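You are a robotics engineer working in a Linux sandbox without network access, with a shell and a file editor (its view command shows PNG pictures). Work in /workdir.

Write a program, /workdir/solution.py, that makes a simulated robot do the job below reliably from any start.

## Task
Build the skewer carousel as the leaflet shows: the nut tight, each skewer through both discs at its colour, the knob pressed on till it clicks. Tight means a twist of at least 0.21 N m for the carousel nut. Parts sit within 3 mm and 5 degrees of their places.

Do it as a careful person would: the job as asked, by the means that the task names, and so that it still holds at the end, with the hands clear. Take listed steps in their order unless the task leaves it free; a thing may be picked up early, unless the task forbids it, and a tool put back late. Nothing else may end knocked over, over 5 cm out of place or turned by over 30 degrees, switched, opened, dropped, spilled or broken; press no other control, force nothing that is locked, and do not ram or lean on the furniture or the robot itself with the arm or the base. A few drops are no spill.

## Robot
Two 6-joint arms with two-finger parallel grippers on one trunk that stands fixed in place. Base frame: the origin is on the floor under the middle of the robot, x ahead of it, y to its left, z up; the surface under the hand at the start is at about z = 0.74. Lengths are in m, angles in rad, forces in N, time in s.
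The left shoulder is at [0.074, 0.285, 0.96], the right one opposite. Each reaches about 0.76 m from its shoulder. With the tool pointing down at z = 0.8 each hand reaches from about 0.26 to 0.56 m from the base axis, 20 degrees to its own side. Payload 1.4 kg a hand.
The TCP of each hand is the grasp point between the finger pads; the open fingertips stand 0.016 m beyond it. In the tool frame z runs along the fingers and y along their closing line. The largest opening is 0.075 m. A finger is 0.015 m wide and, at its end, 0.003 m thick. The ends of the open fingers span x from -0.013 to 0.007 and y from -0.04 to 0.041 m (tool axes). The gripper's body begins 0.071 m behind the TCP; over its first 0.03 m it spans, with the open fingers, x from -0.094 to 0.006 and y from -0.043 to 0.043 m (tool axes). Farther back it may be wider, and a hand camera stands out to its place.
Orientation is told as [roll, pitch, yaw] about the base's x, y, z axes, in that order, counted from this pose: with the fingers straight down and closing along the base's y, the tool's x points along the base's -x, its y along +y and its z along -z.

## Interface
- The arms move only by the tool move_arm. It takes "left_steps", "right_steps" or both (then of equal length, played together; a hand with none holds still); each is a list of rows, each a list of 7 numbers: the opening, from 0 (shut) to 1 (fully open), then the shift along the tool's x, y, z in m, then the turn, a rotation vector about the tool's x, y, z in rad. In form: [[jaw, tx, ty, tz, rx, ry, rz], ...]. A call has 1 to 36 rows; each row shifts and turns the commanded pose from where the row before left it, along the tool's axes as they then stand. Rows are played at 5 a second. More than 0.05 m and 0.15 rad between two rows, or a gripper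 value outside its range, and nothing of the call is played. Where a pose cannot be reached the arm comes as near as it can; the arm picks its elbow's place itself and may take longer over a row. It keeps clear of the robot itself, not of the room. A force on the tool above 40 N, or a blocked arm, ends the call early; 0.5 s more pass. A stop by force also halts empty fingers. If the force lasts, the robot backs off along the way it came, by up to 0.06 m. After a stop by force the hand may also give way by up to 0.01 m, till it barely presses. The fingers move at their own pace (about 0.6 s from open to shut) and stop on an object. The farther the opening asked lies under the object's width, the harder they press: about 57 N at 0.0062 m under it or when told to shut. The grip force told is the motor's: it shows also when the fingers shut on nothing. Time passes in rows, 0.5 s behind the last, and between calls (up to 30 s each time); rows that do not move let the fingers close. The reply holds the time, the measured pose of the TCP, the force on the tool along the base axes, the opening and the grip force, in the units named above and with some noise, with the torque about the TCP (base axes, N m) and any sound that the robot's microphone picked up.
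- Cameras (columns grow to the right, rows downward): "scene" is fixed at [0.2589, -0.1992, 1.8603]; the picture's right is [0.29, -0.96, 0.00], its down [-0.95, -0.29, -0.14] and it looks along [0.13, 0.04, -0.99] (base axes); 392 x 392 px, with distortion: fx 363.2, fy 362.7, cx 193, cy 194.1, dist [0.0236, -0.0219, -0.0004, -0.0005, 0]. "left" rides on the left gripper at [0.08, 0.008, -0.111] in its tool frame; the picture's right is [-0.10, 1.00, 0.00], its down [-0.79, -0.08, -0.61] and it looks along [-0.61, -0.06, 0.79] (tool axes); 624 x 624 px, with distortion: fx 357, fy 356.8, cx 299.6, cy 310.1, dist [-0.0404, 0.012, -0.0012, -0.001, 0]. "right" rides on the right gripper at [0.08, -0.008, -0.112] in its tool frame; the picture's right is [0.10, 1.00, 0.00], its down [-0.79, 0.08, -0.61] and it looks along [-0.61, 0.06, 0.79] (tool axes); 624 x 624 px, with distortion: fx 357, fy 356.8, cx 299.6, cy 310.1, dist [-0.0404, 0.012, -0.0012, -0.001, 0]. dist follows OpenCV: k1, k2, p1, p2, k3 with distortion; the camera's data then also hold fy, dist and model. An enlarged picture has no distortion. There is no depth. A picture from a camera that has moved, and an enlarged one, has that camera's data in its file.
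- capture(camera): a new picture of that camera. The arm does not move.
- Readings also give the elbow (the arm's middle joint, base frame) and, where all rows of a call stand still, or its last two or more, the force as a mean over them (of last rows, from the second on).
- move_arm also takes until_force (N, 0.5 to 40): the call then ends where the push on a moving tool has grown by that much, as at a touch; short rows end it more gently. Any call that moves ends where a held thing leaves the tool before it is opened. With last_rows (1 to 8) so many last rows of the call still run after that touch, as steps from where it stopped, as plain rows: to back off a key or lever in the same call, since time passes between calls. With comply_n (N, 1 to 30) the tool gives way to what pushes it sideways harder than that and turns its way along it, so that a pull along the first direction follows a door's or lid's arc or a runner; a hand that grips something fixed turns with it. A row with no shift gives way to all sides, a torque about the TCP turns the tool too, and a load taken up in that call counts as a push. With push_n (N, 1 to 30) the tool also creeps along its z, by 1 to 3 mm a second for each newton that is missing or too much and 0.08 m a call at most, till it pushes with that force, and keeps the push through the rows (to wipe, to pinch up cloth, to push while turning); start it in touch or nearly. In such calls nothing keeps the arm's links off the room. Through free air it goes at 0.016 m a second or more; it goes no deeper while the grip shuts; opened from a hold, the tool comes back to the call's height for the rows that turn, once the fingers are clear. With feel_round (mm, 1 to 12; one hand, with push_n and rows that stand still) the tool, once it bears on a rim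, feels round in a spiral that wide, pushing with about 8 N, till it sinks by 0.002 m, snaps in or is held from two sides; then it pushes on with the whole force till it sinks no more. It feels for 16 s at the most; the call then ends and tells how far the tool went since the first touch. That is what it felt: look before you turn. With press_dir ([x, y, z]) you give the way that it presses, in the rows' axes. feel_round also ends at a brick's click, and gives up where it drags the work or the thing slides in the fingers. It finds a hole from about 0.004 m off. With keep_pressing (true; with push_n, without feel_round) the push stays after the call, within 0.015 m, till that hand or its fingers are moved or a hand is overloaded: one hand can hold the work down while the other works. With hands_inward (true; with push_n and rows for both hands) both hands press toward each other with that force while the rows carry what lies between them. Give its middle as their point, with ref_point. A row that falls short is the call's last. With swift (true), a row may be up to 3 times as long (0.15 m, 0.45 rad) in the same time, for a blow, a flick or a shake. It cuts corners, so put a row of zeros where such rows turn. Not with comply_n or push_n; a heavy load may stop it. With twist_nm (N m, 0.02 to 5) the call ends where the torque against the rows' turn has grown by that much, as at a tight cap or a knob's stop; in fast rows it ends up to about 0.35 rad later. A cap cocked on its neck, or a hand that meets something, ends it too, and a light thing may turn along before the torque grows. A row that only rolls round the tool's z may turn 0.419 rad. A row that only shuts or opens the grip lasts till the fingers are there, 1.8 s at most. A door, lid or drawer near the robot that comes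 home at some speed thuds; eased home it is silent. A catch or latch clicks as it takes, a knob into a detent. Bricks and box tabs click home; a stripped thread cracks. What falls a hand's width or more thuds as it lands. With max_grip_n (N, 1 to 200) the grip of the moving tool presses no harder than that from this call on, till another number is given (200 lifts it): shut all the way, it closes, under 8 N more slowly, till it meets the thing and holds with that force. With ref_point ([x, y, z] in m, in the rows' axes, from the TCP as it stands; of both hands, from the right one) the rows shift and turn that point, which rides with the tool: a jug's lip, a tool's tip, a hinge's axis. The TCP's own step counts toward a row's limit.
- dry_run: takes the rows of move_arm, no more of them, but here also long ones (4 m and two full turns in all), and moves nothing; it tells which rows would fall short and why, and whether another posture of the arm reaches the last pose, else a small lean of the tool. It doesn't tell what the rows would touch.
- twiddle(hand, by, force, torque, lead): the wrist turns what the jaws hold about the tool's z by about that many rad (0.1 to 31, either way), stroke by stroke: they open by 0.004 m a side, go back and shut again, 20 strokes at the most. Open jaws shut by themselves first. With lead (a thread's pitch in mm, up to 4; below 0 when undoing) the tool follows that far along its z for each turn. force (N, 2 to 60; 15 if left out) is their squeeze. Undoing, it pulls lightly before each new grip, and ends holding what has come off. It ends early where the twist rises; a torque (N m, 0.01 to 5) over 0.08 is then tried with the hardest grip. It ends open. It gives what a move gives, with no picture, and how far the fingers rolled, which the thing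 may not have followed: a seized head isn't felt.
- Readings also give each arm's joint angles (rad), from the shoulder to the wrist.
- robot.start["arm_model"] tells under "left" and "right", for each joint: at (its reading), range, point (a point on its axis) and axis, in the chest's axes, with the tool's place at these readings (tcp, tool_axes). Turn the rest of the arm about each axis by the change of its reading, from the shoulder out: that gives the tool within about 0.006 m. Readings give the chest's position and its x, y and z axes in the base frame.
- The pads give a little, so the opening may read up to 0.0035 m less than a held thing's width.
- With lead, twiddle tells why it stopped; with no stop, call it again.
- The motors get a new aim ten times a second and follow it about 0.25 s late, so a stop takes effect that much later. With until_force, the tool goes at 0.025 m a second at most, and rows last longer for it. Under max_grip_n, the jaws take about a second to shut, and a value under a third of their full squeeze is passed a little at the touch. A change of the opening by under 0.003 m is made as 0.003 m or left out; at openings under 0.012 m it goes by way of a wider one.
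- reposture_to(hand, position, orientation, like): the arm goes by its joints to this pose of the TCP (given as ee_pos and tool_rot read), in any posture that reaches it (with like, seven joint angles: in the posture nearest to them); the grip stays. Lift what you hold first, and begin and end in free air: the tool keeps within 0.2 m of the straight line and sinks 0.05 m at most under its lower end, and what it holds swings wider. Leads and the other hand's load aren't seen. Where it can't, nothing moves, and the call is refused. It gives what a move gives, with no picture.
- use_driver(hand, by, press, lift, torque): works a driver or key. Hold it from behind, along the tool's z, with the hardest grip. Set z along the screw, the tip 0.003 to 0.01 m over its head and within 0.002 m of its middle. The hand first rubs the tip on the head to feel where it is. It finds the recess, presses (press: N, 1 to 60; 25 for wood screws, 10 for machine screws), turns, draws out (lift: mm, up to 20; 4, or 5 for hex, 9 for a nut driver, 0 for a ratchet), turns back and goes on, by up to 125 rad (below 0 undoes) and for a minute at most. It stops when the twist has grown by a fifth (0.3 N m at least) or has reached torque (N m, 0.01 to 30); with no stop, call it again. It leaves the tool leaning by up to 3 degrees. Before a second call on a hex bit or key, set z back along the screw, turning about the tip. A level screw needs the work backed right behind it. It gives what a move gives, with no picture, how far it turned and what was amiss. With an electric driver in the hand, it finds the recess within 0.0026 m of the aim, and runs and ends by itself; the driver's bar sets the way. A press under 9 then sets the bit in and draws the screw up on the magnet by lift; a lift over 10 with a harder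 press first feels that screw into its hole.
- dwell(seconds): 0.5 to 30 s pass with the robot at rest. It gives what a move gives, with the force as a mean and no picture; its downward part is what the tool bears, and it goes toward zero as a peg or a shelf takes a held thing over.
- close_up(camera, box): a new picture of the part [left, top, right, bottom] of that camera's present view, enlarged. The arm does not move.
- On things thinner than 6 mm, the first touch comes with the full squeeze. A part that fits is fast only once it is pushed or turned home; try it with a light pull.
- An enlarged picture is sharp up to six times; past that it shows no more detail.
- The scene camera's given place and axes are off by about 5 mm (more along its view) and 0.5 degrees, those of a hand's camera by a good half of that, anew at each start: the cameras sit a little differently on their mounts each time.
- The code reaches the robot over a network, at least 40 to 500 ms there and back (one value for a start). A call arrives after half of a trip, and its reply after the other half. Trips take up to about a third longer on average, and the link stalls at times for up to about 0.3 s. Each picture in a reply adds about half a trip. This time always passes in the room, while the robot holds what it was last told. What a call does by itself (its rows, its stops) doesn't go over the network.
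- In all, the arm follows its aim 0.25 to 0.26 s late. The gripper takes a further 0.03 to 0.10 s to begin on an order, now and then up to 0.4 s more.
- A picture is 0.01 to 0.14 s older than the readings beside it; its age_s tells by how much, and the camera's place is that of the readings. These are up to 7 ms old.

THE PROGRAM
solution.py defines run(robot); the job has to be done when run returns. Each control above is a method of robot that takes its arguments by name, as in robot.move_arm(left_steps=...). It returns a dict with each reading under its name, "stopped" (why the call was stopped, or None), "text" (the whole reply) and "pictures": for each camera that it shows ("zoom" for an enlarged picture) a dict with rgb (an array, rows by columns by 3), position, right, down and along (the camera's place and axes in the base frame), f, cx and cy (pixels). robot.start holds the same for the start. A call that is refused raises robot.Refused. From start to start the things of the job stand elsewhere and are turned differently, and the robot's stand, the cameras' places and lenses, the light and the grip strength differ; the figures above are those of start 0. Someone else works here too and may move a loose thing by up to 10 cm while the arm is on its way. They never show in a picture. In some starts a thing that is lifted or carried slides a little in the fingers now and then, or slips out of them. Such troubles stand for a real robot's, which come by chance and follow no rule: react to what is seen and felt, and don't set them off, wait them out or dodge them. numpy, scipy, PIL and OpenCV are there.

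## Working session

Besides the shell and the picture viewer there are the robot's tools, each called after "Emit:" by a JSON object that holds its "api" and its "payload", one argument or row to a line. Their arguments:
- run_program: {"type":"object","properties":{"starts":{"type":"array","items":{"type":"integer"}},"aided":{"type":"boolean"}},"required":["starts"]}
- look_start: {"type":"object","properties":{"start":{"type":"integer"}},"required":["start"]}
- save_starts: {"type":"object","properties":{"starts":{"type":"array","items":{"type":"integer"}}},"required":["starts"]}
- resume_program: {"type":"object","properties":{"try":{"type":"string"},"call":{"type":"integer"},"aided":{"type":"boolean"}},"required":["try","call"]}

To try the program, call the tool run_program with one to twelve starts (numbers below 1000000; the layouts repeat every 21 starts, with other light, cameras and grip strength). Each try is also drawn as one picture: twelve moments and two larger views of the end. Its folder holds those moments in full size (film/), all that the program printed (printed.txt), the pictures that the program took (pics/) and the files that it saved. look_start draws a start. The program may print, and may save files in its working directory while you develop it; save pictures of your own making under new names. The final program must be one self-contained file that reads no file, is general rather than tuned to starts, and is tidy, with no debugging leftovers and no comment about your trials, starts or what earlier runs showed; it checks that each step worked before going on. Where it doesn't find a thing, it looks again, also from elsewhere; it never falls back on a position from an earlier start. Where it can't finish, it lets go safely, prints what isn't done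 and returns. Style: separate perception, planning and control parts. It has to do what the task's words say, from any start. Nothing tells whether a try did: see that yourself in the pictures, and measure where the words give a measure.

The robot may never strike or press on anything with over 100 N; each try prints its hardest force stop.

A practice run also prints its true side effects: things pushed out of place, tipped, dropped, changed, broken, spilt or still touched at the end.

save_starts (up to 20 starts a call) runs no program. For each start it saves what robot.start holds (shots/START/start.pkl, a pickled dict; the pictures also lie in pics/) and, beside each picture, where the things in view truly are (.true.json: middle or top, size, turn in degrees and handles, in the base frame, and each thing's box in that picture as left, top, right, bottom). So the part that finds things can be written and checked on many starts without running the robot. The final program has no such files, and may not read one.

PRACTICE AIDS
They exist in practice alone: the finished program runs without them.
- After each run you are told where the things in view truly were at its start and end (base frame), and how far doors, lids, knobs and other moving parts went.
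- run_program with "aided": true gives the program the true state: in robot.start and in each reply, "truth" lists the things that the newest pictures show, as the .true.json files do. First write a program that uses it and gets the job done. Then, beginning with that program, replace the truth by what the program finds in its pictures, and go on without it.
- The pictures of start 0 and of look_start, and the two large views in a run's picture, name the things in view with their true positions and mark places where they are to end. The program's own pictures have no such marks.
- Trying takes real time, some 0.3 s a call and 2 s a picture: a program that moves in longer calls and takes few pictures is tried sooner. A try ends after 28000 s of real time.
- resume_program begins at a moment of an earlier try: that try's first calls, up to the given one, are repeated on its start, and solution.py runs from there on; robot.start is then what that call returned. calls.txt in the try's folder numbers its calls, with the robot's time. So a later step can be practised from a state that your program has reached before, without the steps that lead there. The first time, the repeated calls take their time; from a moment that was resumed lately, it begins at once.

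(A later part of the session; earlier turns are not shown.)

```bash
cd /workdir; cat src/g_eyes.py src/h_plan.py
```

```text
# ======================================================================================
# Perception: looking at things with the hands' cameras
# ======================================================================================

class Eyes:
    """Takes pictures and keeps the map up to date from them."""

    SEEN = 0.42

    def __init__(self, robot, world):
        self.robot, self.world = robot, world

    def picture(self, hand, points=None, slack=0.0):
        """An enlarged picture of these points (base frame), or of the camera's whole view."""
        view = hand.calibration.view
        low, high = np.zeros(2), view.size
        if points is not None:
            X = apply(inverse(hand.camera), points)
            pixels = view.project(np.vstack([X + aside for aside in ring(slack, 0, 4)]))
            low, high = np.clip([pixels.min(0), pixels.max(0)], 0, view.size)
            width = np.clip((high - low).max() + 16, view.size[0] / 6, view.size.min())
            low = np.clip((low + high - width) / 2, 0, view.size - width)
            high = low + width
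        reply = self.robot.close_up(camera=hand.side, box=[int(v) for v in (*low, *high)])
        picture = Picture(reply['pictures']['zoom'])
        picture.truth = reply.get('truth', [])  # DEBUG
        picture.side, picture.sense, picture.opening = hand.side, hand.sense, hand.reading('finger_gap')
        picture.q = hand.linkage.joints(picture.camera @ inverse(hand.calibration.mount))
        picture.load = [] if hand.load is None else [(hand.load.shape, hand.hold)]
        picture.partner = hand.partner.solids()
        return picture

    def glance(self, hand):
        """A picture of the camera's whole view, with the hand and its load masked."""
        picture = self.picture(hand)
        covers = [block.corners for block in hand_blocks(picture.opening)]
        covers += [] if hand.load is None else [apply(hand.hold, hand.load.points)]
        for corners in covers:
            pixels = picture.project(apply(inverse(hand.calibration.lens), corners)).clip(-3000, 3000)
            cv2.fillConvexPoly(picture.clear, cv2.convexHull(np.int32(pixels)), 0)
        picture.clear = cv2.erode(picture.clear, np.ones((17, 17)), borderType=cv2.BORDER_CONSTANT, borderValue=0)
        return picture

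    def camera(self, picture):
        return self.world.calibrations[picture.side].camera(picture.q, picture.sense)[0]

    def screens(self, picture, shape, T, skip=None):
        """What may stand between the camera and a shape at pose T (camera frame)."""
        tool, back = inverse(self.world.calibrations[picture.side].lens), inverse(self.camera(picture))
        found = [(block, tool) for block in hand_blocks(picture.opening)]
        found += [(load, tool @ hold) for load, hold in picture.load if load is not shape]
        sight = apply(T, UP * shape.height / 2)
        for body, P in self.world.bodies(skip) + picture.partner:
            if isinstance(body, Block):
                found += [(body, back @ P)] * bool(apply(P, body.corners)[:, 2].max() > BOARD + 0.01)
                continue
            middle = apply(back @ P, body.middle)
            nearest = sight * np.clip(middle @ sight / (sight @ sight), 0, 1)
            if norm(middle - nearest) < sum(math.hypot(s.radius, s.height / 2) for s in (shape, body.shape)):
                found.append((body.shape, back @ P))
        return found

    def fits(self, pictures, shape, poses, slack, information, skip=None, tries=3):
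        """Fits of a shape near these poses (base frame), best first."""
        guesses = inverse(self.camera(pictures[0])) @ np.array(poses)
        return search_shape(pictures, shape, guesses, slack, information,
                            self.screens(pictures[0], shape, guesses[0], skip), tries)

    def share(self, picture, material, X):
        """How much of these points (camera frame) has the material's hue."""
        sample = self.world.calibrations[picture.side].view.tones(1.0).reshape(-1, 3)[::7]
        return materials(picture.tones_at(X), sample)[material].mean()

    def check_fingers(self, hand):
        """Finds where the camera sits from the hand's own fingers."""
        shape = finger_shape(hand.reading('finger_gap'))
        picture = self.picture(hand, apply(hand.pose, np.vstack(shape.lines)))
        fit = search_shape([picture], shape, [inverse(hand.calibration.lens)], 8 * MM, spread(4 * MM, 0.4 * DEG))[0]
        if fit.score > self.SEEN:
            self.world.learn_seat(hand.side, fit)
            self.world.solve()

    def note(self, thing, picture, fit):
        thing.sightings.append(Sighting(picture, fit, thing.shape))
        self.world.solve()

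    def pictures_of(self, hand, part, T, slack, detail):
        pictures = [self.picture(hand, apply(T, part.points), slack)]
        return pictures + ([self.picture(hand, apply(T, part.detail), slack / 2)] if detail else [])

    def look(self, hand, thing, slack=6 * MM, detail=False):
        """Looks at a thing; tells whether it was seen where the map has it."""
        pictures = self.pictures_of(hand, thing.part, thing.T, slack, detail)
        fit = self.fits(pictures, thing.shape, [thing.T], slack, spread(10 * MM, 3 * DEG, 5 * DEG), thing, 2)[0]
        debug(self, pictures, thing.shape, fit, 'look ' + thing.part.name)  # DEBUG
        if fit.score > self.SEEN:
            self.note(thing, pictures[0], fit)
        return fit.score > self.SEEN

    def look_at_load(self, hand, detail=False):
        """Finds how the held part sits in the fingers; tells whether it was seen."""
        part, back = hand.load, inverse(hand.calibration.lens)
        pictures = self.pictures_of(hand, part, hand.pose @ hand.hold, 5 * MM, detail)
        screens = self.screens(pictures[0], part.shape, back @ hand.hold)
        pad = inverse(hand.hold) @ pose(p=PAD)
        firm = carry(pad).T @ np.diag(np.array([1.2 * MM, 0.6 * MM, 1.2 * MM, DEG, 2 * DEG, DEG]) ** -2) @ carry(pad)
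        fit = fit_shape(pictures, part.shape, back @ hand.hold, firm, screens, (20, 12, 6, 3))
        swivels = [back @ pose(rot_y(a * DEG), PAD) @ inverse(pad) for a in (0, 4, -4, 9, -9, 16, -16, 25, -25)]
        slid = search_shape(pictures, part.shape, swivels, 10 * MM, firm / 5, screens, 4)[0]
        fit = slid if slid.score > fit.score + 0.06 else fit
        debug(self, pictures, part.shape, fit, ('slid ' if fit is slid else 'load ') + part.name)  # DEBUG
        if fit.score > self.SEEN:
            hand.hold = hand.calibration.lens @ fit.T
        return fit.score > self.SEEN

    def look_at_rider(self, hand, foot, part, place, rise):
        """The pose on the foot of a part that should be at a place or up to rise above it; None if unseen."""
        T = self.world.as_seen(foot) @ place
        picture = self.picture(hand, np.vstack([apply(P, part.points) for P in (T, shift(z=rise) @ T)]), 3 * MM)
        T = inverse(self.camera(picture)) @ T
        screens = [s for s in self.screens(picture, part.shape, T) if s[0] is not part.shape or part in SKEWERS]
        information = spread([0.7 * MM, 0.7 * MM, 3 * MM], DEG, 3 * DEG)
        fit = max((fit_shape([picture], part.shape, T @ shift(z=z), information, screens, (16, 10, 6, 3))
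                   for z in np.arange(0, rise + MM, 2 * MM)), key=lambda f: f.score)
        debug(self, [picture], part.shape, fit, 'rider ' + part.name)  # DEBUG
        return place @ inverse(T) @ fit.T if fit.score > self.SEEN else None

    def recognise(self, picture, thing, poses, slack):
        """Fits of a thing's round edges near any of these poses, best first and no two alike."""
        tilt = 4 * DEG if len(poses) == 1 else 12 * DEG
        found = []
        for fit in self.fits([picture], thing.shape.plain(), poses, slack, spread(10 * MM, tilt), thing,
                             min(10, 1 + len(poses))):
            if all(gap(fit.T, other.T) > 4 * MM or fit.T[:3, 2] @ other.T[:3, 2] < 0.99 for other in found):
                found.append(fit)
        return found

    def turned(self, thing, views):
        """Fits of the thing's whole shape, given (picture, fit of its round edges) for some views."""
        shape, marks = thing.shape, thing.shape.marks()
        views = [(picture, fit.T, self.screens(picture, shape, fit.T, thing)) for picture, fit in views]

        def match(yaw):
            return sum(fit_shape([picture], marks, T @ pose(rot_z(yaw)), spread(0.3 * MM, 0.3 * DEG, 1.5 * DEG),
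                                 screens, (5,)).score for picture, T, screens in views)

        def redness(yaw):
            rings = ring(HOLE_CIRCLE + 7 * MM, 4.4 * MM + (BLACK_DISC.seat if thing.part is FOOT else 0), 4)
            return sum(self.share(picture, 'red', apply(T @ pose(rot_z(yaw)), rings)) for picture, T, _ in views)

        yaw = max(np.arange(-45, 45, 3) * DEG, key=match) if thing.part.square else 0.0
        if any(part is BLACK_DISC for part, _ in thing.bodies()):
            yaw = max((yaw, wrap(yaw + QUARTER / 2, QUARTER)), key=redness)
        return [fit_shape([picture], shape, T @ pose(rot_z(yaw)), spread(10 * MM, 3 * DEG), screens, (6, 4, 3))
                for picture, T, screens in views]

    def believable(self, thing, views):
        """Whether the fits show a thing of the right hue that rests on something and is not yet in the map."""
        part = thing.part
        poses = [self.camera(picture) @ fit.T for picture, fit in views]
        lowest = np.mean([apply(T, part.points)[:, 2].min() for T in poses])
        hue = 1.0 if part.material in ('black', 'steel') else np.mean(
            [self.share(picture, part.material, apply(fit.T, part.flesh)) for picture, fit in views])
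        print('   believe low %.0f hue %.2f apart %.1f %.1f' % ((lowest - TABLE) / MM, hue, gap(*poses) / MM, math.acos(min(1, poses[0][:3, 2] @ poses[1][:3, 2])) / DEG))  # DEBUG
        return (min(fit.score for _, fit in views) > self.SEEN and hue > 0.4 and -0.015 < lowest - TABLE < 0.035
                and self.world.distance(apply(poses[0], part.core), fixtures=False) > 2 * MM)


# ======================================================================================
# Planning: room for the hand, viewpoints, grasps and routes
# ======================================================================================

HOVER = 60 * MM
RETREAT = shift(z=-45 * MM)


def jaw_room(part):
    """The opening with which the fingers pass a part."""
    return 2 * part.band[0] + 14 * MM


def grasps(part):
    """Tool poses, in the part's frame, that have its axis across the pads; and what each shallow one costs."""
    _, bottom, top = part.band
    poses, costs = [], []
    for lean in np.arange(-60 if part.flat else -175, 61 if part.flat else 181, 5) * DEG:
        sine, cosine = math.sin(lean), math.cos(lean)
        drop = 5 * MM * abs(cosine) + max(4.5 * MM * sine, -9 * MM * sine)
        for rise in (0, 2.5 * MM, 5 * MM):
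            depth = min(top - bottom - 2.2 * MM - drop, 12 * MM) - rise
            if depth > 0.5 * MM:
                T = tool_pose((top - depth if cosine > -0.01 else bottom + depth) * UP, 0, lean) @ pose(p=-PAD)
                poses += [pose(rot_z(yaw * DEG)) @ T for yaw in range(0, 360, 10)]
                costs += [rise / (3 * MM)] * 36
    return np.array(poses), np.array(costs)


def raised(poses, lifts):
    """Each pose at each of these heights above itself, along a new axis."""
    return np.array([shift(z=lift) for lift in lifts]) @ np.asarray(poses)[..., None, :, :]


def backed(poses, lifts):
    """The same, but square to the closing line, so that the open fingers stay beside what is between them."""
    closing = np.asarray(poses)[..., :3, 1]
    run = raised(poses, np.zeros(len(lifts)))
    run[..., :3, 3] += unit(UP - closing * closing[..., 2:])[..., None, :] * np.array(lifts)[:, None]
    return run


def hand_points(poses, opening):
    """Points that fill the hand at these poses, and the room that each of them needs."""
    centres, radii = hand_balls(opening)
    need = radii + np.interp(-centres[:, 2], [-0.01, 0.02, 0.07], [1 * MM, 3 * MM, 6 * MM])
    return centres @ np.swapaxes(poses[..., :3, :3], -1, -2) + poses[..., None, :3, 3], need


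class Destination:
    """Where a part is to go: down the z axis of one of the places, given in the frame of a thing.

    entry: the height at which it first can touch. deep: how low the hand has to bring it. lean: how the
    fingers had best lean there.
    """

    def __init__(self, part, frame, places, entry, deep, lean):
        self.part, self.frame, self.places = part, frame, np.array(places)
        self.entry, self.deep, self.lean = entry, deep, lean

    def runs(self, holds):
        """The tool poses that put the part down, for each grasp, each place and each turn of the part."""
        goals = (self.frame.T @ self.places)[:, None] @ self.part.turns
        run = raised(goals @ holds[:, None, None], (self.deep, self.entry + 4 * MM, self.entry + 20 * MM))
        return np.concatenate([run, run[..., :1, :, :] @ RETREAT], -3)

    def costs(self, runs):
        tool = runs[..., 0, :, :]
        return np.abs(np.arctan2(-tool[..., 2, 0], -tool[..., 2, 2]) - self.lean) / (12 * DEG)


class Planner:
    """Plans for one arm among the things of the map."""

    TRAVEL_ROOM = 12 * MM

    def __init__(self, world, side):
        self.world, self.calibration = world, world.calibrations[side]
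        self.linkage = self.calibration.linkage
        self.outward = np.sign(self.linkage.base[1])
        self.solids, self.least_margin, self.least_room = [], 0.07, 0.0

    def beside(self, solids):
        """This planner, minding these solids too."""
        other = copy.copy(self)
        other.solids = solids
        return other

    def lenient(self):
        """This planner without its reserves, for a plan that is already under way."""
        other = copy.copy(self)
        other.least_margin, other.least_room = 0.01, -1.5 * MM
        return other

    def from_robot(self, X):
        """Distance of points from the robot's stand, its mast and the bases of both arms."""
        stand = corner_distance(X[..., 0] - 0.145, X[..., 2] - 0.865)
        base = np.hypot(X[..., 0] - self.linkage.base[0], np.abs(X[..., 1]) - abs(self.linkage.base[1]))
        return np.min([stand, norm(X[..., :2], axis=-1) - 0.1, corner_distance(base - 0.065, X[..., 2] - 1.0)], 0)

    def room(self, q, opening, load=None):
        """For each set of joint angles, the room that hand, forearm and load have beyond what they need."""
        T, joints, _ = self.linkage.frames(q)
        X, need = hand_points(T, opening)
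        if load is not None:
            X = np.concatenate([X, load @ np.swapaxes(T[:, :3, :3], 1, 2) + T[:, None, :3, 3]], 1)
            need = np.r_[need, np.zeros(len(load))]
        room = (self.from_robot(X) - need).min(1)
        arm = np.array([[0, 0, 1], [0, 1, 0], [0.2, 0.8, 0], [0.4, 0.6, 0], [0.7, 0.3, 0]]) @ joints[:, 2:5]
        X, need = np.concatenate([X, arm], 1), np.r_[need, np.full(5, 0.05)]
        room = np.minimum(room, (X[..., 2] - self.world.floor - need).min(1))
        for body, P in self.world.bodies() + self.solids:
            near = (gap(T, P) < 0.42) & (room > -0.02)
            if near.any():
                room[near] = np.minimum(room[near], (body.distance(apply(inverse(P), X[near])) - need).min(1))
        return room - self.least_room

    def strain(self, runs):
        """Cost of how near each run of poses takes the joints to their ends; infinite beyond them."""
        q = self.linkage.joints(runs)
        margin = self.linkage.margin(q).min(-1)
        cost = np.maximum(0, 1 - margin / 0.35) ** 2 * 2 + 0.25 * (q[..., 0, 4:] ** 2).sum(-1)
        return np.where(margin > self.least_margin, cost, np.inf)

    def crowding(self, runs, opening):
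        """Cost of how near each run of poses takes the hand to things; infinite where it would touch."""
        cost = np.zeros(len(runs))
        for q in np.swapaxes(self.linkage.joints(runs), 0, 1):
            live = np.isfinite(cost)
            if live.any():
                room = self.room(q[live], opening)
                cost[live] += np.where(room > 0, np.maximum(0, 1 - room / (5 * MM)), np.inf) / runs.shape[1]
        return 2 * cost

    def best(self, cost, runs, opening):
        """Index of the cheapest run, and its cost; None where there is none."""
        cost = cost + self.strain(runs)
        order = np.argsort(cost, axis=None)[:min(np.isfinite(cost).sum(), 6000)]
        choice, least = None, np.inf
        for first in range(0, len(order), 60):
            batch = np.unravel_index(order[first:first + 60], cost.shape)
            if cost[batch][0] > least - 0.3:
                break
            total = cost[batch] + self.crowding(runs[batch], opening)
            if total.min() < least:
                choice, least = tuple(axis[total.argmin()] for axis in batch), total.min()
        return choice, least

    def rest(self):
        return self.linkage.tool([self.outward * 1.35, -0.15, 1.75, 1.45, 0, 0])

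    def outlooks(self, attempt):
        """Poses from which the camera sees the arm's half of the work area; others at each attempt."""
        aside = (0, -0.25, 0.2)[attempt % 3]
        return [tool_pose(self.linkage.base * [1, 1, 0] + rot_z(self.outward * (swing + aside)) @ [far, 0, high],
                          self.outward * (0.6 * swing - aside), lean * DEG)
                for swing, far, high, lean in ((0.3, 0.25, 1.03, 5), (0.2, 0.34, 1.08, 25),
                                               (-0.5, 0.36, 1.08, 25), (-0.6, 0.3, 1.03, 5))]

    def viewpoint(self, target, bearing, opening, distance=0.21):
        """A pose from which the camera sees a point, turned by about bearing from the arm's own direction."""
        grid = np.array(list(itertools.product(bearing + np.arange(-2, 3) * 15 * DEG, np.arange(5, 40, 10) * DEG,
                                               np.array([14, 22]) * DEG, distance + np.arange(8) * 0.03)))
        poses, costs = [], []
        for yaw, lean, aside, far in grid:
            T = tool_pose((0, 0, 0), heading(target - self.linkage.base) + yaw, lean)
            T[:3, 3] = target - apply(T @ self.calibration.lens, far * np.array([0, -math.sin(aside), math.cos(aside)]))
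            poses.append(T)
            costs.append(abs(yaw - bearing) / (12 * DEG) + abs(lean - 20 * DEG) / (25 * DEG) + far / 0.05)
        poses = np.array(poses)
        eyes = (poses @ self.calibration.lens)[:, :3, 3]
        sights = target + (eyes - target)[:, None] * np.linspace(0.3, 1, 25)[:, None]
        blocked = self.world.distance(sights).min(1) < 8 * MM
        choice, cost = self.best(np.array(costs) + 4 * blocked, raised(poses, (0, -self.TRAVEL_ROOM)), opening)
        return (None if choice is None else poses[choice]), cost

    def picks(self, thing):
        """The grasps by which the thing can be taken, and their costs."""
        holds, cost = grasps(thing.part)
        runs = backed(thing.T @ holds, (0, 0.012, 0.025, HOVER))
        cost = cost + self.strain(runs) + 8 * runs[:, 0, 2, 1] ** 2
        for batch in np.array_split(np.flatnonzero(np.isfinite(cost)), 12):
            cost[batch] += self.crowding(runs[batch], jaw_room(thing.part))
        return holds[np.isfinite(cost)], cost[np.isfinite(cost)]

    def placing(self, destination, holds, cost):
        """The best (grasp, place, turn) with these grasps, as indices, and its cost."""
        runs = destination.runs(holds)
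        return self.best(np.reshape(cost, (-1, 1, 1)) + destination.costs(runs), runs, jaw_room(destination.part))

    def leg(self, a, b, step=0.012):
        """Joint angles from a to b, so dense that no point of the hand moves by much more than step."""
        reach = np.array([0.55, 0.55, 0.4, 0.25, 0.2, 0.12])
        return np.linspace(a, b, 2 + int(norm((b - a) * reach) / step))

    def waypoints(self, start, goal):
        """Poses above and behind both ends of a route, and near the arm's base."""
        found, base = [], self.linkage.base * [1, 1, 0]
        for T in self.linkage.tool(np.array([start, goal])):
            out = unit((T[:3, 3] - base) * [1, 1, 0])
            found += [pose(p=up * UP - back * out) @ T for up, back in ((0.04, 0), (0.1, 0), (0.03, 0.07), (0.1, 0.1))]
            found.append(T @ shift(z=-0.06))
            lean = np.clip(tilt_of(T @ pose(FINGERS_DOWN)), 20 * DEG, 50 * DEG)
            found += [tool_pose(base + far * out + high * UP, heading(out), lean)
                      for far, high in ((0.27, 0.93), (0.3, 1.02), (0.42, 1.0), (0.33, 1.1))]
        q = self.linkage.joints(np.array(found))
        return q[self.linkage.margin(q) > self.least_margin]

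    def route(self, start, goal, opening, load=None):
        """Joint angles to pass on the shortest free way from start to goal, or None."""
        nodes = np.vstack([start, goal, self.waypoints(start, goal)])
        room = np.minimum(self.room(nodes, opening, load) - 1 * MM, self.TRAVEL_ROOM)
        lengths = 0.3 * norm(nodes[:, None] - nodes, axis=2) + 0.05
        cramped = np.r_[False, False, room[2:] < min(self.TRAVEL_ROOM, room[:2].max())]
        lengths[cramped], lengths[:, cramped] = 0, 0
        free = set()
        while True:
            before = dijkstra(lengths, indices=1, return_predecessors=True)[1]
            if before[0] < 0:
                return None
            way = [0]
            while way[-1] != 1:
                way.append(before[way[-1]])
            for a, b in zip(way, way[1:]):
                if (a, b) not in free:
                    leg = self.leg(nodes[a], nodes[b])
                    rise = np.arange(len(leg)) * 1.5 * MM
                    need = np.minimum(self.TRAVEL_ROOM, np.minimum(room[a] + rise, room[b] + rise[::-1]))
                    if (self.room(leg, opening, load) < need).any():
                        lengths[a, b] = lengths[b, a] = 0
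                        break
                    free.add((a, b))
            else:
                return nodes[way]
```

```bash
cd /workdir; cat src/i_hand.py src/j_scout.py dev/x5.py dev/dbg.py dev/build.py
```

```text
# ======================================================================================
# Control: one hand
# ======================================================================================

class Trouble(Exception):
    """A step did not go as planned."""


class Hand:
    """Moves one arm to true poses, allowing for what its readings miss."""

    PLAY = 0.0025

    def __init__(self, robot, side, world):
        self.robot, self.side = robot, side
        self.calibration, self.planner = world.calibrations[side], Planner(world, side)
        self.linkage = self.calibration.linkage
        self.reply, self.sense = robot.start, np.zeros(6)
        self.command = self.read_joints
        self.opening = min(self.reading('finger_gap'), FULL_OPENING)
        self.load = self.hold = self.partner = None

    def reading(self, name):
        return self.reply[self.side + '_' + name]

    @property
    def read_joints(self):
        return self.linkage.joints(read_pose(self.reply, self.side))

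    @property
    def joints(self):
        q = self.read_joints
        return q + self.calibration.correction(q, self.sense)

    @property
    def pose(self):
        return self.linkage.tool(self.joints)

    @property
    def camera(self):
        return self.pose @ self.calibration.lens

    def solids(self):
        return arm_solids(self.linkage, self.joints, self.reading('finger_gap'))

    def send(self, commands, **options):
        """Plays commanded joint angles as rows; tells why the robot stopped, if it did."""
        jaw = float(np.clip(self.opening / FULL_OPENING, 0, 1))
        dense, last = [], self.command
        for q in commands:
            d = difference(*self.linkage.tool(np.array([last, q])))
            dense += list(np.linspace(last, q, 2 + int(max(norm(d[:3]) / 0.045, norm(d[3:]) / 0.14)))[1:])
            last = q
        for first in range(0, len(dense), 36):
            path = np.array([self.command] + dense[first:first + 36])
            poses, before = self.linkage.tool(path), self.read_joints
            rows = [[jaw, *difference(a, b).tolist()] for a, b in zip(poses, poses[1:])]
            self.reply = self.robot.move_arm(**{self.side + '_steps': rows}, **options)
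            stopped = self.reply['stopped'] or ('out of reach' if 'hand out of reach' in self.reply['text'] else None)
            passed = [] if stopped else list(path[1:-1] + before - path[0])
            for step in np.diff([before] + passed + [self.read_joints], axis=0):
                self.sense = np.clip(self.sense + step / self.PLAY, -1, 1)
            self.command = self.nearest(path) if stopped else path[-1]
            if stopped:
                return stopped
        return None

    def nearest(self, path):
        """Where the command lies after a stop: as far along its path as the arm got, or at the arm itself."""
        if 'now the measured one' in self.reply['text']:
            return self.read_joints
        q = np.concatenate([np.linspace(a, b, 20) for a, b in zip(path, path[1:])])
        poses, now = self.linkage.tool(q), read_pose(self.reply, self.side)
        return q[np.argmin(np.hypot(gap(poses, now), 0.05 * norm(poses[:, :3, :3] - now[:3, :3], axis=(1, 2))))]

    def follow(self, path, keep=True, **options):
        """Moves along true joint angles. With keep, the present lead of the command over the arm stays."""
        lead, sense, last, commands = self.command - self.read_joints, self.sense, self.joints, []
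        for k, q in enumerate(path):
            sense, last = np.clip(sense + (q - last) / self.PLAY, -1, 1), q
            share = 1 if keep else 1 - (k + 1) / len(path)
            commands.append(q - self.calibration.correction(q, sense) + share * lead)
        return self.send(commands, **options)

    def slide(self, goal, step=0.012, **options):
        """Moves the tool along a straight line; tells why the robot stopped, if it did."""
        start = self.pose
        d = difference(start, goal)
        count = 1 + int(max(norm(d[:3]) / step, norm(d[3:]) / 0.08))
        path = self.linkage.joints(np.array([blend(start, goal, (k + 1) / count) for k in range(count)]))
        if self.linkage.margin(path).min() < -0.03:
            raise Trouble('out of reach')
        return self.follow(path, **options)

    def glide(self, goal, **options):
        """A slide through free air."""
        stopped = self.slide(goal, **options)
        if stopped:
            raise Trouble(stopped)

    def rest(self):
        if gap(self.pose, self.planner.rest()) > 0.03:
            self.travel(self.planner.rest(), alone=False)

    def travel(self, goal, alone=True):
        """Goes to a pose by a free route; with alone, the other hand first gets out of the way."""
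        if alone:
            self.partner.rest()
        q = self.linkage.joints(goal)
        load = None if self.load is None else apply(self.hold, self.load.points)
        opening = max(self.opening, self.reading('finger_gap'))
        planner = self.planner.beside(self.partner.solids())
        way = planner.route(self.joints, q, opening, load) if self.linkage.margin(q) > 0 else None
        if way is None:
            raise Trouble('no free route')
        path = []
        for a, b in zip(way, way[1:]):
            share = np.linspace(0, 1, 1 + len(self.planner.leg(a, b, 0.035 if load is None else 0.025)))[1:, None]
            path += list(a + (b - a) * (share + share ** 2 * (3 - 2 * share)) / 2)
        stopped = self.follow(path, keep=False)
        if stopped or gap(self.pose, goal) > 0.02:
            raise Trouble(stopped or 'the arm fell short')

    def settle(self, goal, point=PAD, within=0.8 * MM, tries=4):
        """Corrects the pose until a point of the tool frame is where the goal has it."""
        for k in range(tries):
            now = self.pose
            if norm(apply(now, point) - apply(goal, point)) < within and norm(difference(now, goal)[3:]) < 0.01:
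                return
            self.glide(blend(now, goal, 0.7 if k else 1.0))

    def set_jaws(self, opening, **options):
        self.opening = opening
        self.send([self.command] * 2, **options)

    def relax(self):
        """Lets the command go to where the arm is, so that nothing is pushed."""
        self.send([self.read_joints])


# ======================================================================================
# Control: moving the cameras to find things
# ======================================================================================

class Scout:
    """Finds the missing things of the job and enters them in the map."""

    ROUNDS, HINTS_TRIED = 3, 4

    def __init__(self, world, eyes, hands, things):
        self.world, self.eyes, self.hands, self.missing = world, eyes, hands, list(things)
        self.glances, self.views, self.tried, self.rounds = [], None, [], 0

    def lose(self, thing):
        if thing in self.world.things:
            self.world.remove(thing)
        self.missing.insert(0 if thing.part is FOOT else len(self.missing), thing)

    def face(self, target, bearing, hands=None, distance=0.21):
        """Brings the camera that suits best before a point, and returns its hand."""
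        choices = [(*hand.planner.viewpoint(target, bearing, hand.reading('finger_gap'), distance), hand)
                   for hand in hands or [hand for hand in self.hands if hand.load is None]]
        T, _, hand = min(choices, key=lambda c: c[1] + 10 * norm(target - c[2].linkage.base))
        if T is None:
            raise Trouble('no viewpoint')
        hand.travel(T)
        return hand

    def look_around(self):
        self.glances, self.views, self.tried = [], None, []
        for hand in sorted(self.hands, key=lambda hand: -gap(hand.pose, hand.planner.rest())):
            for T in hand.planner.outlooks(self.rounds):
                hand.travel(T)
                self.glances.append(self.eyes.glance(hand))
        self.rounds += 1

    def overviews(self):
        if self.views is None:
            self.views = [Overview(picture, self.eyes.camera(picture)) for picture in self.glances]
        return self.views

    def hints(self, thing):
        """Poses at which the thing may be; a foot that carries things shows by the topmost flat one."""
        top, level = thing.part, TABLE if thing.part is FOOT else BOARD - 2 * MM
        for rider, T in thing.riders:
            top, level = (rider, TABLE + T[2, 3]) if rider.flat else (top, level)
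        poses = likely_places(top, self.overviews(), level)
        return [upright([*T[:2, 3], TABLE], yaw_of(thing.T)) if thing.part is FOOT else T for T in poses]

    def examine(self, kin, hint):
        """Looks from two sides at a place. Returns which of the kindred things is there, with its views."""
        part = kin[0].part
        slack = 0.035 if part.flat else 0.012 if part in SKEWERS else 0.018
        distance = 0.19 + 1.1 * part.shape.radius + 0.3 * part.shape.height
        poses = {thing: rest_poses(thing.part, hint) for thing in kin}
        hand = self.face(apply(hint, part.middle), -32 * DEG, distance=distance)
        first = self.eyes.picture(hand, np.vstack([apply(T, part.points) for T in poses[kin[0]]]), slack)
        trials = [(thing, fit) for thing in kin for fit in self.eyes.recognise(first, thing, poses[thing], slack)[:3]]
        debug(self.eyes, [first], *max(((t.shape.plain(), f, 'first ' + t.part.name) for t, f in trials), key=lambda x: x[1].score))  # DEBUG
        trials = [(thing, fit, self.eyes.camera(first) @ fit.T) for thing, fit in trials if fit.score > Eyes.SEEN]
        if not trials:
            return None, []
        thing, _, T = max(trials, key=lambda trial: trial[1].score)
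        self.face(apply(T, thing.part.middle), 32 * DEG, [hand], distance)
        second = self.eyes.picture(hand, apply(T, thing.part.points), 0.7 * slack)
        keep('examine', part.name, hint, [first, second], self.eyes)  # DEBUG
        pairs = [(thing, fit, self.eyes.recognise(second, thing, [T], 0.7 * slack)[0]) for thing, fit, T in trials]
        thing, *fits = max(pairs, key=lambda pair: pair[1].score + pair[2].score)
        print('   pairs', ' | '.join('%s %d %.2f %.2f' % (t.part.name, tilt_of(self.eyes.camera(first) @ a.T) / DEG, a.score, b.score) for t, a, b in pairs))  # DEBUG
        views = list(zip((first, second), fits))
        return (thing, views) if self.eyes.believable(thing, views) else (None, [])

    def enter(self, thing, views):
        fits = self.eyes.turned(thing, views)
        thing.T = self.eyes.camera(views[0][0]) @ fits[0].T
        thing.memory = thing.T, spread(0.1, 1.0)
        self.world.things.append(thing)
        self.missing.remove(thing)
        for (picture, _), fit in zip(views, fits):
            self.eyes.note(thing, picture, fit)
            debug(self.eyes, [picture], thing.shape, fit, 'found ' + thing.part.name)  # DEBUG

    def study(self, thing):
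        """More views of a large thing, which also tell the arms' errors."""
        hand = next(hand for hand in self.hands if hand.side == thing.sightings[-1].side)
        views = [(hand, 0)] + [(hand.partner, a) for a in (0, -32, 32) if thing.part is FOOT]
        for hand, bearing in views:
            self.face(apply(thing.T, thing.part.middle), bearing * DEG, [hand], 0.3 if thing.part is FOOT else 0.22)
            self.eyes.look(hand, thing, 0.035, detail=thing.part is FOOT and bearing == 0)
        self.views = None

    def search(self, thing):
        """Tries the likeliest places that the latest glances show."""
        part, count = thing.part, 0
        others = [other for pair in LOOK_ALIKES if part in pair for other in pair if other is not part]
        kin = [thing] + [next((t for t in self.missing if t.part is other), Thing(other)) for other in others]
        for hint in self.hints(thing):
            core = apply(hint, part.core)
            taken = self.world.distance(core, fixtures=False) < min(0.6 * part.shape.radius, 10 * MM)
            if taken or any(other is part and norm(core - spot) < 12 * MM for other, spot in self.tried):
                continue
            self.tried.append((part, core))
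            found, views = self.examine(kin, hint)
            if found in self.missing:
                self.enter(found, views)
            count += 1
            if found is thing or count == self.HINTS_TRIED:
                return

    def find_missing(self):
        """Searches for all that is missing, and again from elsewhere, until it is found or the rounds are over."""
        try:
            for _ in range(self.ROUNDS):
                for k, thing in enumerate(list(self.missing)):
                    self.world.floor = BOARD + 5 * MM + max([t.shape.height for t in self.missing] + [0.04])
                    if k == 0:
                        self.look_around()
                    if thing in self.missing:
                        self.search(thing)
                        if thing.part.flat and thing not in self.missing:
                            self.study(thing)
        finally:
            self.world.floor = TABLE
        if not self.world.fixtures:
            racked = [thing for thing in self.world.things if thing.part in SKEWERS and tilt_of(thing.T) < 0.2]
            self.world.fixtures = find_boards(self.overviews()) + ([rack_under(racked)] if len(racked) > 1 else [])
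def run(robot):
    robot=Counted(robot); world=Map(robot.start); eyes=Eyes(robot,world); H=[Hand(robot,s,world) for s in ('left','right')]
    H[0].partner,H[1].partner=H[1],H[0]
    foot=Thing(FOOT,level=TABLE)
    things=[foot]+[Thing(p) for p in (PAN,SILVER_DISC,BLACK_DISC)+4*SKEWERS+(LONG_SPACER,SHORT_SPACER,KNOB,COLLAR,NUT)]
    scout=Scout(world,eyes,H,things); t0=time.time()
    world.floor=BOARD+STUD_TOP
    for h in H: h.rest()
    for h in H: eyes.check_fingers(h)
    scout.find_missing()
    pickle.dump(([slim(p,eyes) for p in scout.glances],list(_seen.values())),open('glances.pkl','wb'))
    scout.glances=[]; scout.views=None
    for h in H: h.rest()
    checkpoint(robot,'survey',(world,eyes,H,foot,scout))
    out=[]
    for t in world.things:
        T=truths(_seen.values(),t.part.name); m=apply(t.T,t.part.middle)
        if T:
            r=min(T,key=lambda r:norm(m-r['centre'])); out.append('%s %s y%.0f t%.0f/%d'%(t.part.name[:8],np.int32(np.rint((m-r['centre'])*1000)),wrap(yaw_of(t.T)/DEG-r['yaw'],90)*t.part.square,tilt_of(t.T)/DEG,r['tilt']))
        else: out.append('%s at %s t%.0f'%(t.part.name,np.int32(m*1000),tilt_of(t.T)/DEG))
    open('summary.txt','w').write('missing %s rounds %d calls %d t=%.0f real %.0f | '%([t.part.name for t in scout.missing],scout.rounds,robot.n,H[0].reply['clock'],time.time()-t0)+'; '.join(out)+'\n')
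    print('\n'*30)
import sys,pickle,os,time; sys.path.insert(0,'/workdir/dev')
from viz import *
np.set_printoptions(precision=1,suppress=True,linewidth=200)
_n=[0]; _seen={}
def truths(L,name): return [t for t in L if name.split()[-1] in t['name'] and name.split()[0] in t['name']]
def true_pose(t,part):
    return upright(np.array(t['centre'])-part.middle,t['yaw']*DEG)
def debug(eyes,pictures,shape,fit,label):
    picture=pictures[0]; _n[0]+=1; W=eyes.camera(picture)@fit.T; mid=apply(W,[0,0,shape.height/2]); s=''
    T=truths(picture.truth,label.split(' ',1)[1])
    if T:
        t=min(T,key=lambda t:norm(mid-t['centre'])); s='err %s yaw %.1f true tilt %d'%((mid-t['centre'])*1000,wrap(yaw_of(W)/DEG-t['yaw'],90),t['tilt'])
    else: s='at %s'%(mid*1000)
    print('  [%d c%d %s] %s %.2f tilt %.1f %s'%(_n[0],getattr(eyes.robot,'n',0),picture.side[0],label,fit.score,tilt_of(W)/DEG,s))
    ims=[]
    for picture in pictures:
        im=bright(picture.rgb); scr=[(b,inverse(eyes.world.calibrations[picture.side].lens)) for b in hand_blocks(picture.opening)]
        draw(im,Outline(picture,shape,fit.T,scr,pitch=11).pixels); ims.append(im)
    im=ims[0]
    if len(ims)>1: im[:260,-260:]=cv2.resize(ims[1],(260,260),interpolation=cv2.INTER_AREA)
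    cv2.putText(im,'%d %s %.2f'%(_n[0],label,fit.score),(5,615),0,.9,(0,255,255),2)
    os.makedirs('dbg',exist_ok=True); cv2.imwrite('dbg/%03d.jpg'%_n[0],im)
def slim(p,eyes):
    d={k:v for k,v in p.__dict__.items() if k not in('_tones','partner','load')}; d['guess']=eyes.camera(p); d['lens']=eyes.world.calibrations[p.side].lens; return d
def keep(kind,name,hint,pictures,eyes):
    os.makedirs('keep',exist_ok=True); pickle.dump((name,hint,[slim(p,eyes) for p in pictures]),open('keep/%s_%03d.pkl'%(kind,_n[0]),'wb'))
class Counted:
    def __init__(s,robot,n=0): s._r=robot; s.n=n; s.start=robot.start; s.Refused=robot.Refused
    def __getattr__(s,name):
        f=getattr(s._r,name)
        def call(**kw):
            s.n+=1; r=f(**kw)
            for t in r.get('truth',[]): _seen[t['name'] if 'skewer' not in t['name'] or 'disc' in t['name'] else (t['name'],round(t['centre'][0],2))]=t
            if r.get('heard'): print('   HEARD',r['heard'],'at call',s.n,'t=%.0f'%r['clock'])
            L=[l for l in r.get('text','').split('\n') if l and not l.startswith(('left_','right_','left joints','right joints','stopped in row','chest','clock','truth','heard'))]
            if L and name not in('close_up','capture'): print('   TEXT call',s.n,' | '.join(L)[:300])
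            return r
        return call
def _named(): return {v.name:v for v in globals().values() if isinstance(v,Part)}
def checkpoint(robot,name,state):
    class P(pickle.Pickler):
        def persistent_id(s,o):
            if isinstance(o,Counted): return ('robot',)
            if isinstance(o,Part): return ('part',o.name)
            if isinstance(o,Overview): return ('none',)
            if isinstance(o,Shape):
                for p in _named().values():
                    if p.shape is o: return ('shape',p.name)
            if isinstance(o,type) and globals().get(o.__name__) is o: return ('class',o.__name__)
        def reducer_override(s,o):
            if isinstance(o,Picture): o._tones={}
            return NotImplemented
    P(open('cp_%s.pkl'%name,'wb')).dump((robot.n,state)); print('CHECKPOINT',name,'call',robot.n)
def restore(robot,run,name):
    robot=Counted(robot) if robot else None
    class U(pickle.Unpickler):
        def persistent_load(s,p): return robot if p[0]=='robot' else None if p[0]=='none' else _named()[p[1]] if p[0]=='part' else _named()[p[1]].shape if p[0]=='shape' else globals()[p[1]]
    n,state=U(open(rundir(run)+'/cp_%s.pkl'%name,'rb')).load()
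    if robot: robot.n=n
    return robot,state
import sys,glob,os
fs=sorted(glob.glob('/workdir/src/[a-z]_*.py'))
s=''.join(open(f).read() for f in fs)
s+='\n\n'+open('/workdir/dev/dbg.py').read()
for e in sys.argv[1:]: s+='\n\n'+open('/workdir/dev/'+e+'.py').read()
open('/workdir/solution.py','w').write(s); compile(s,'s','exec')
```

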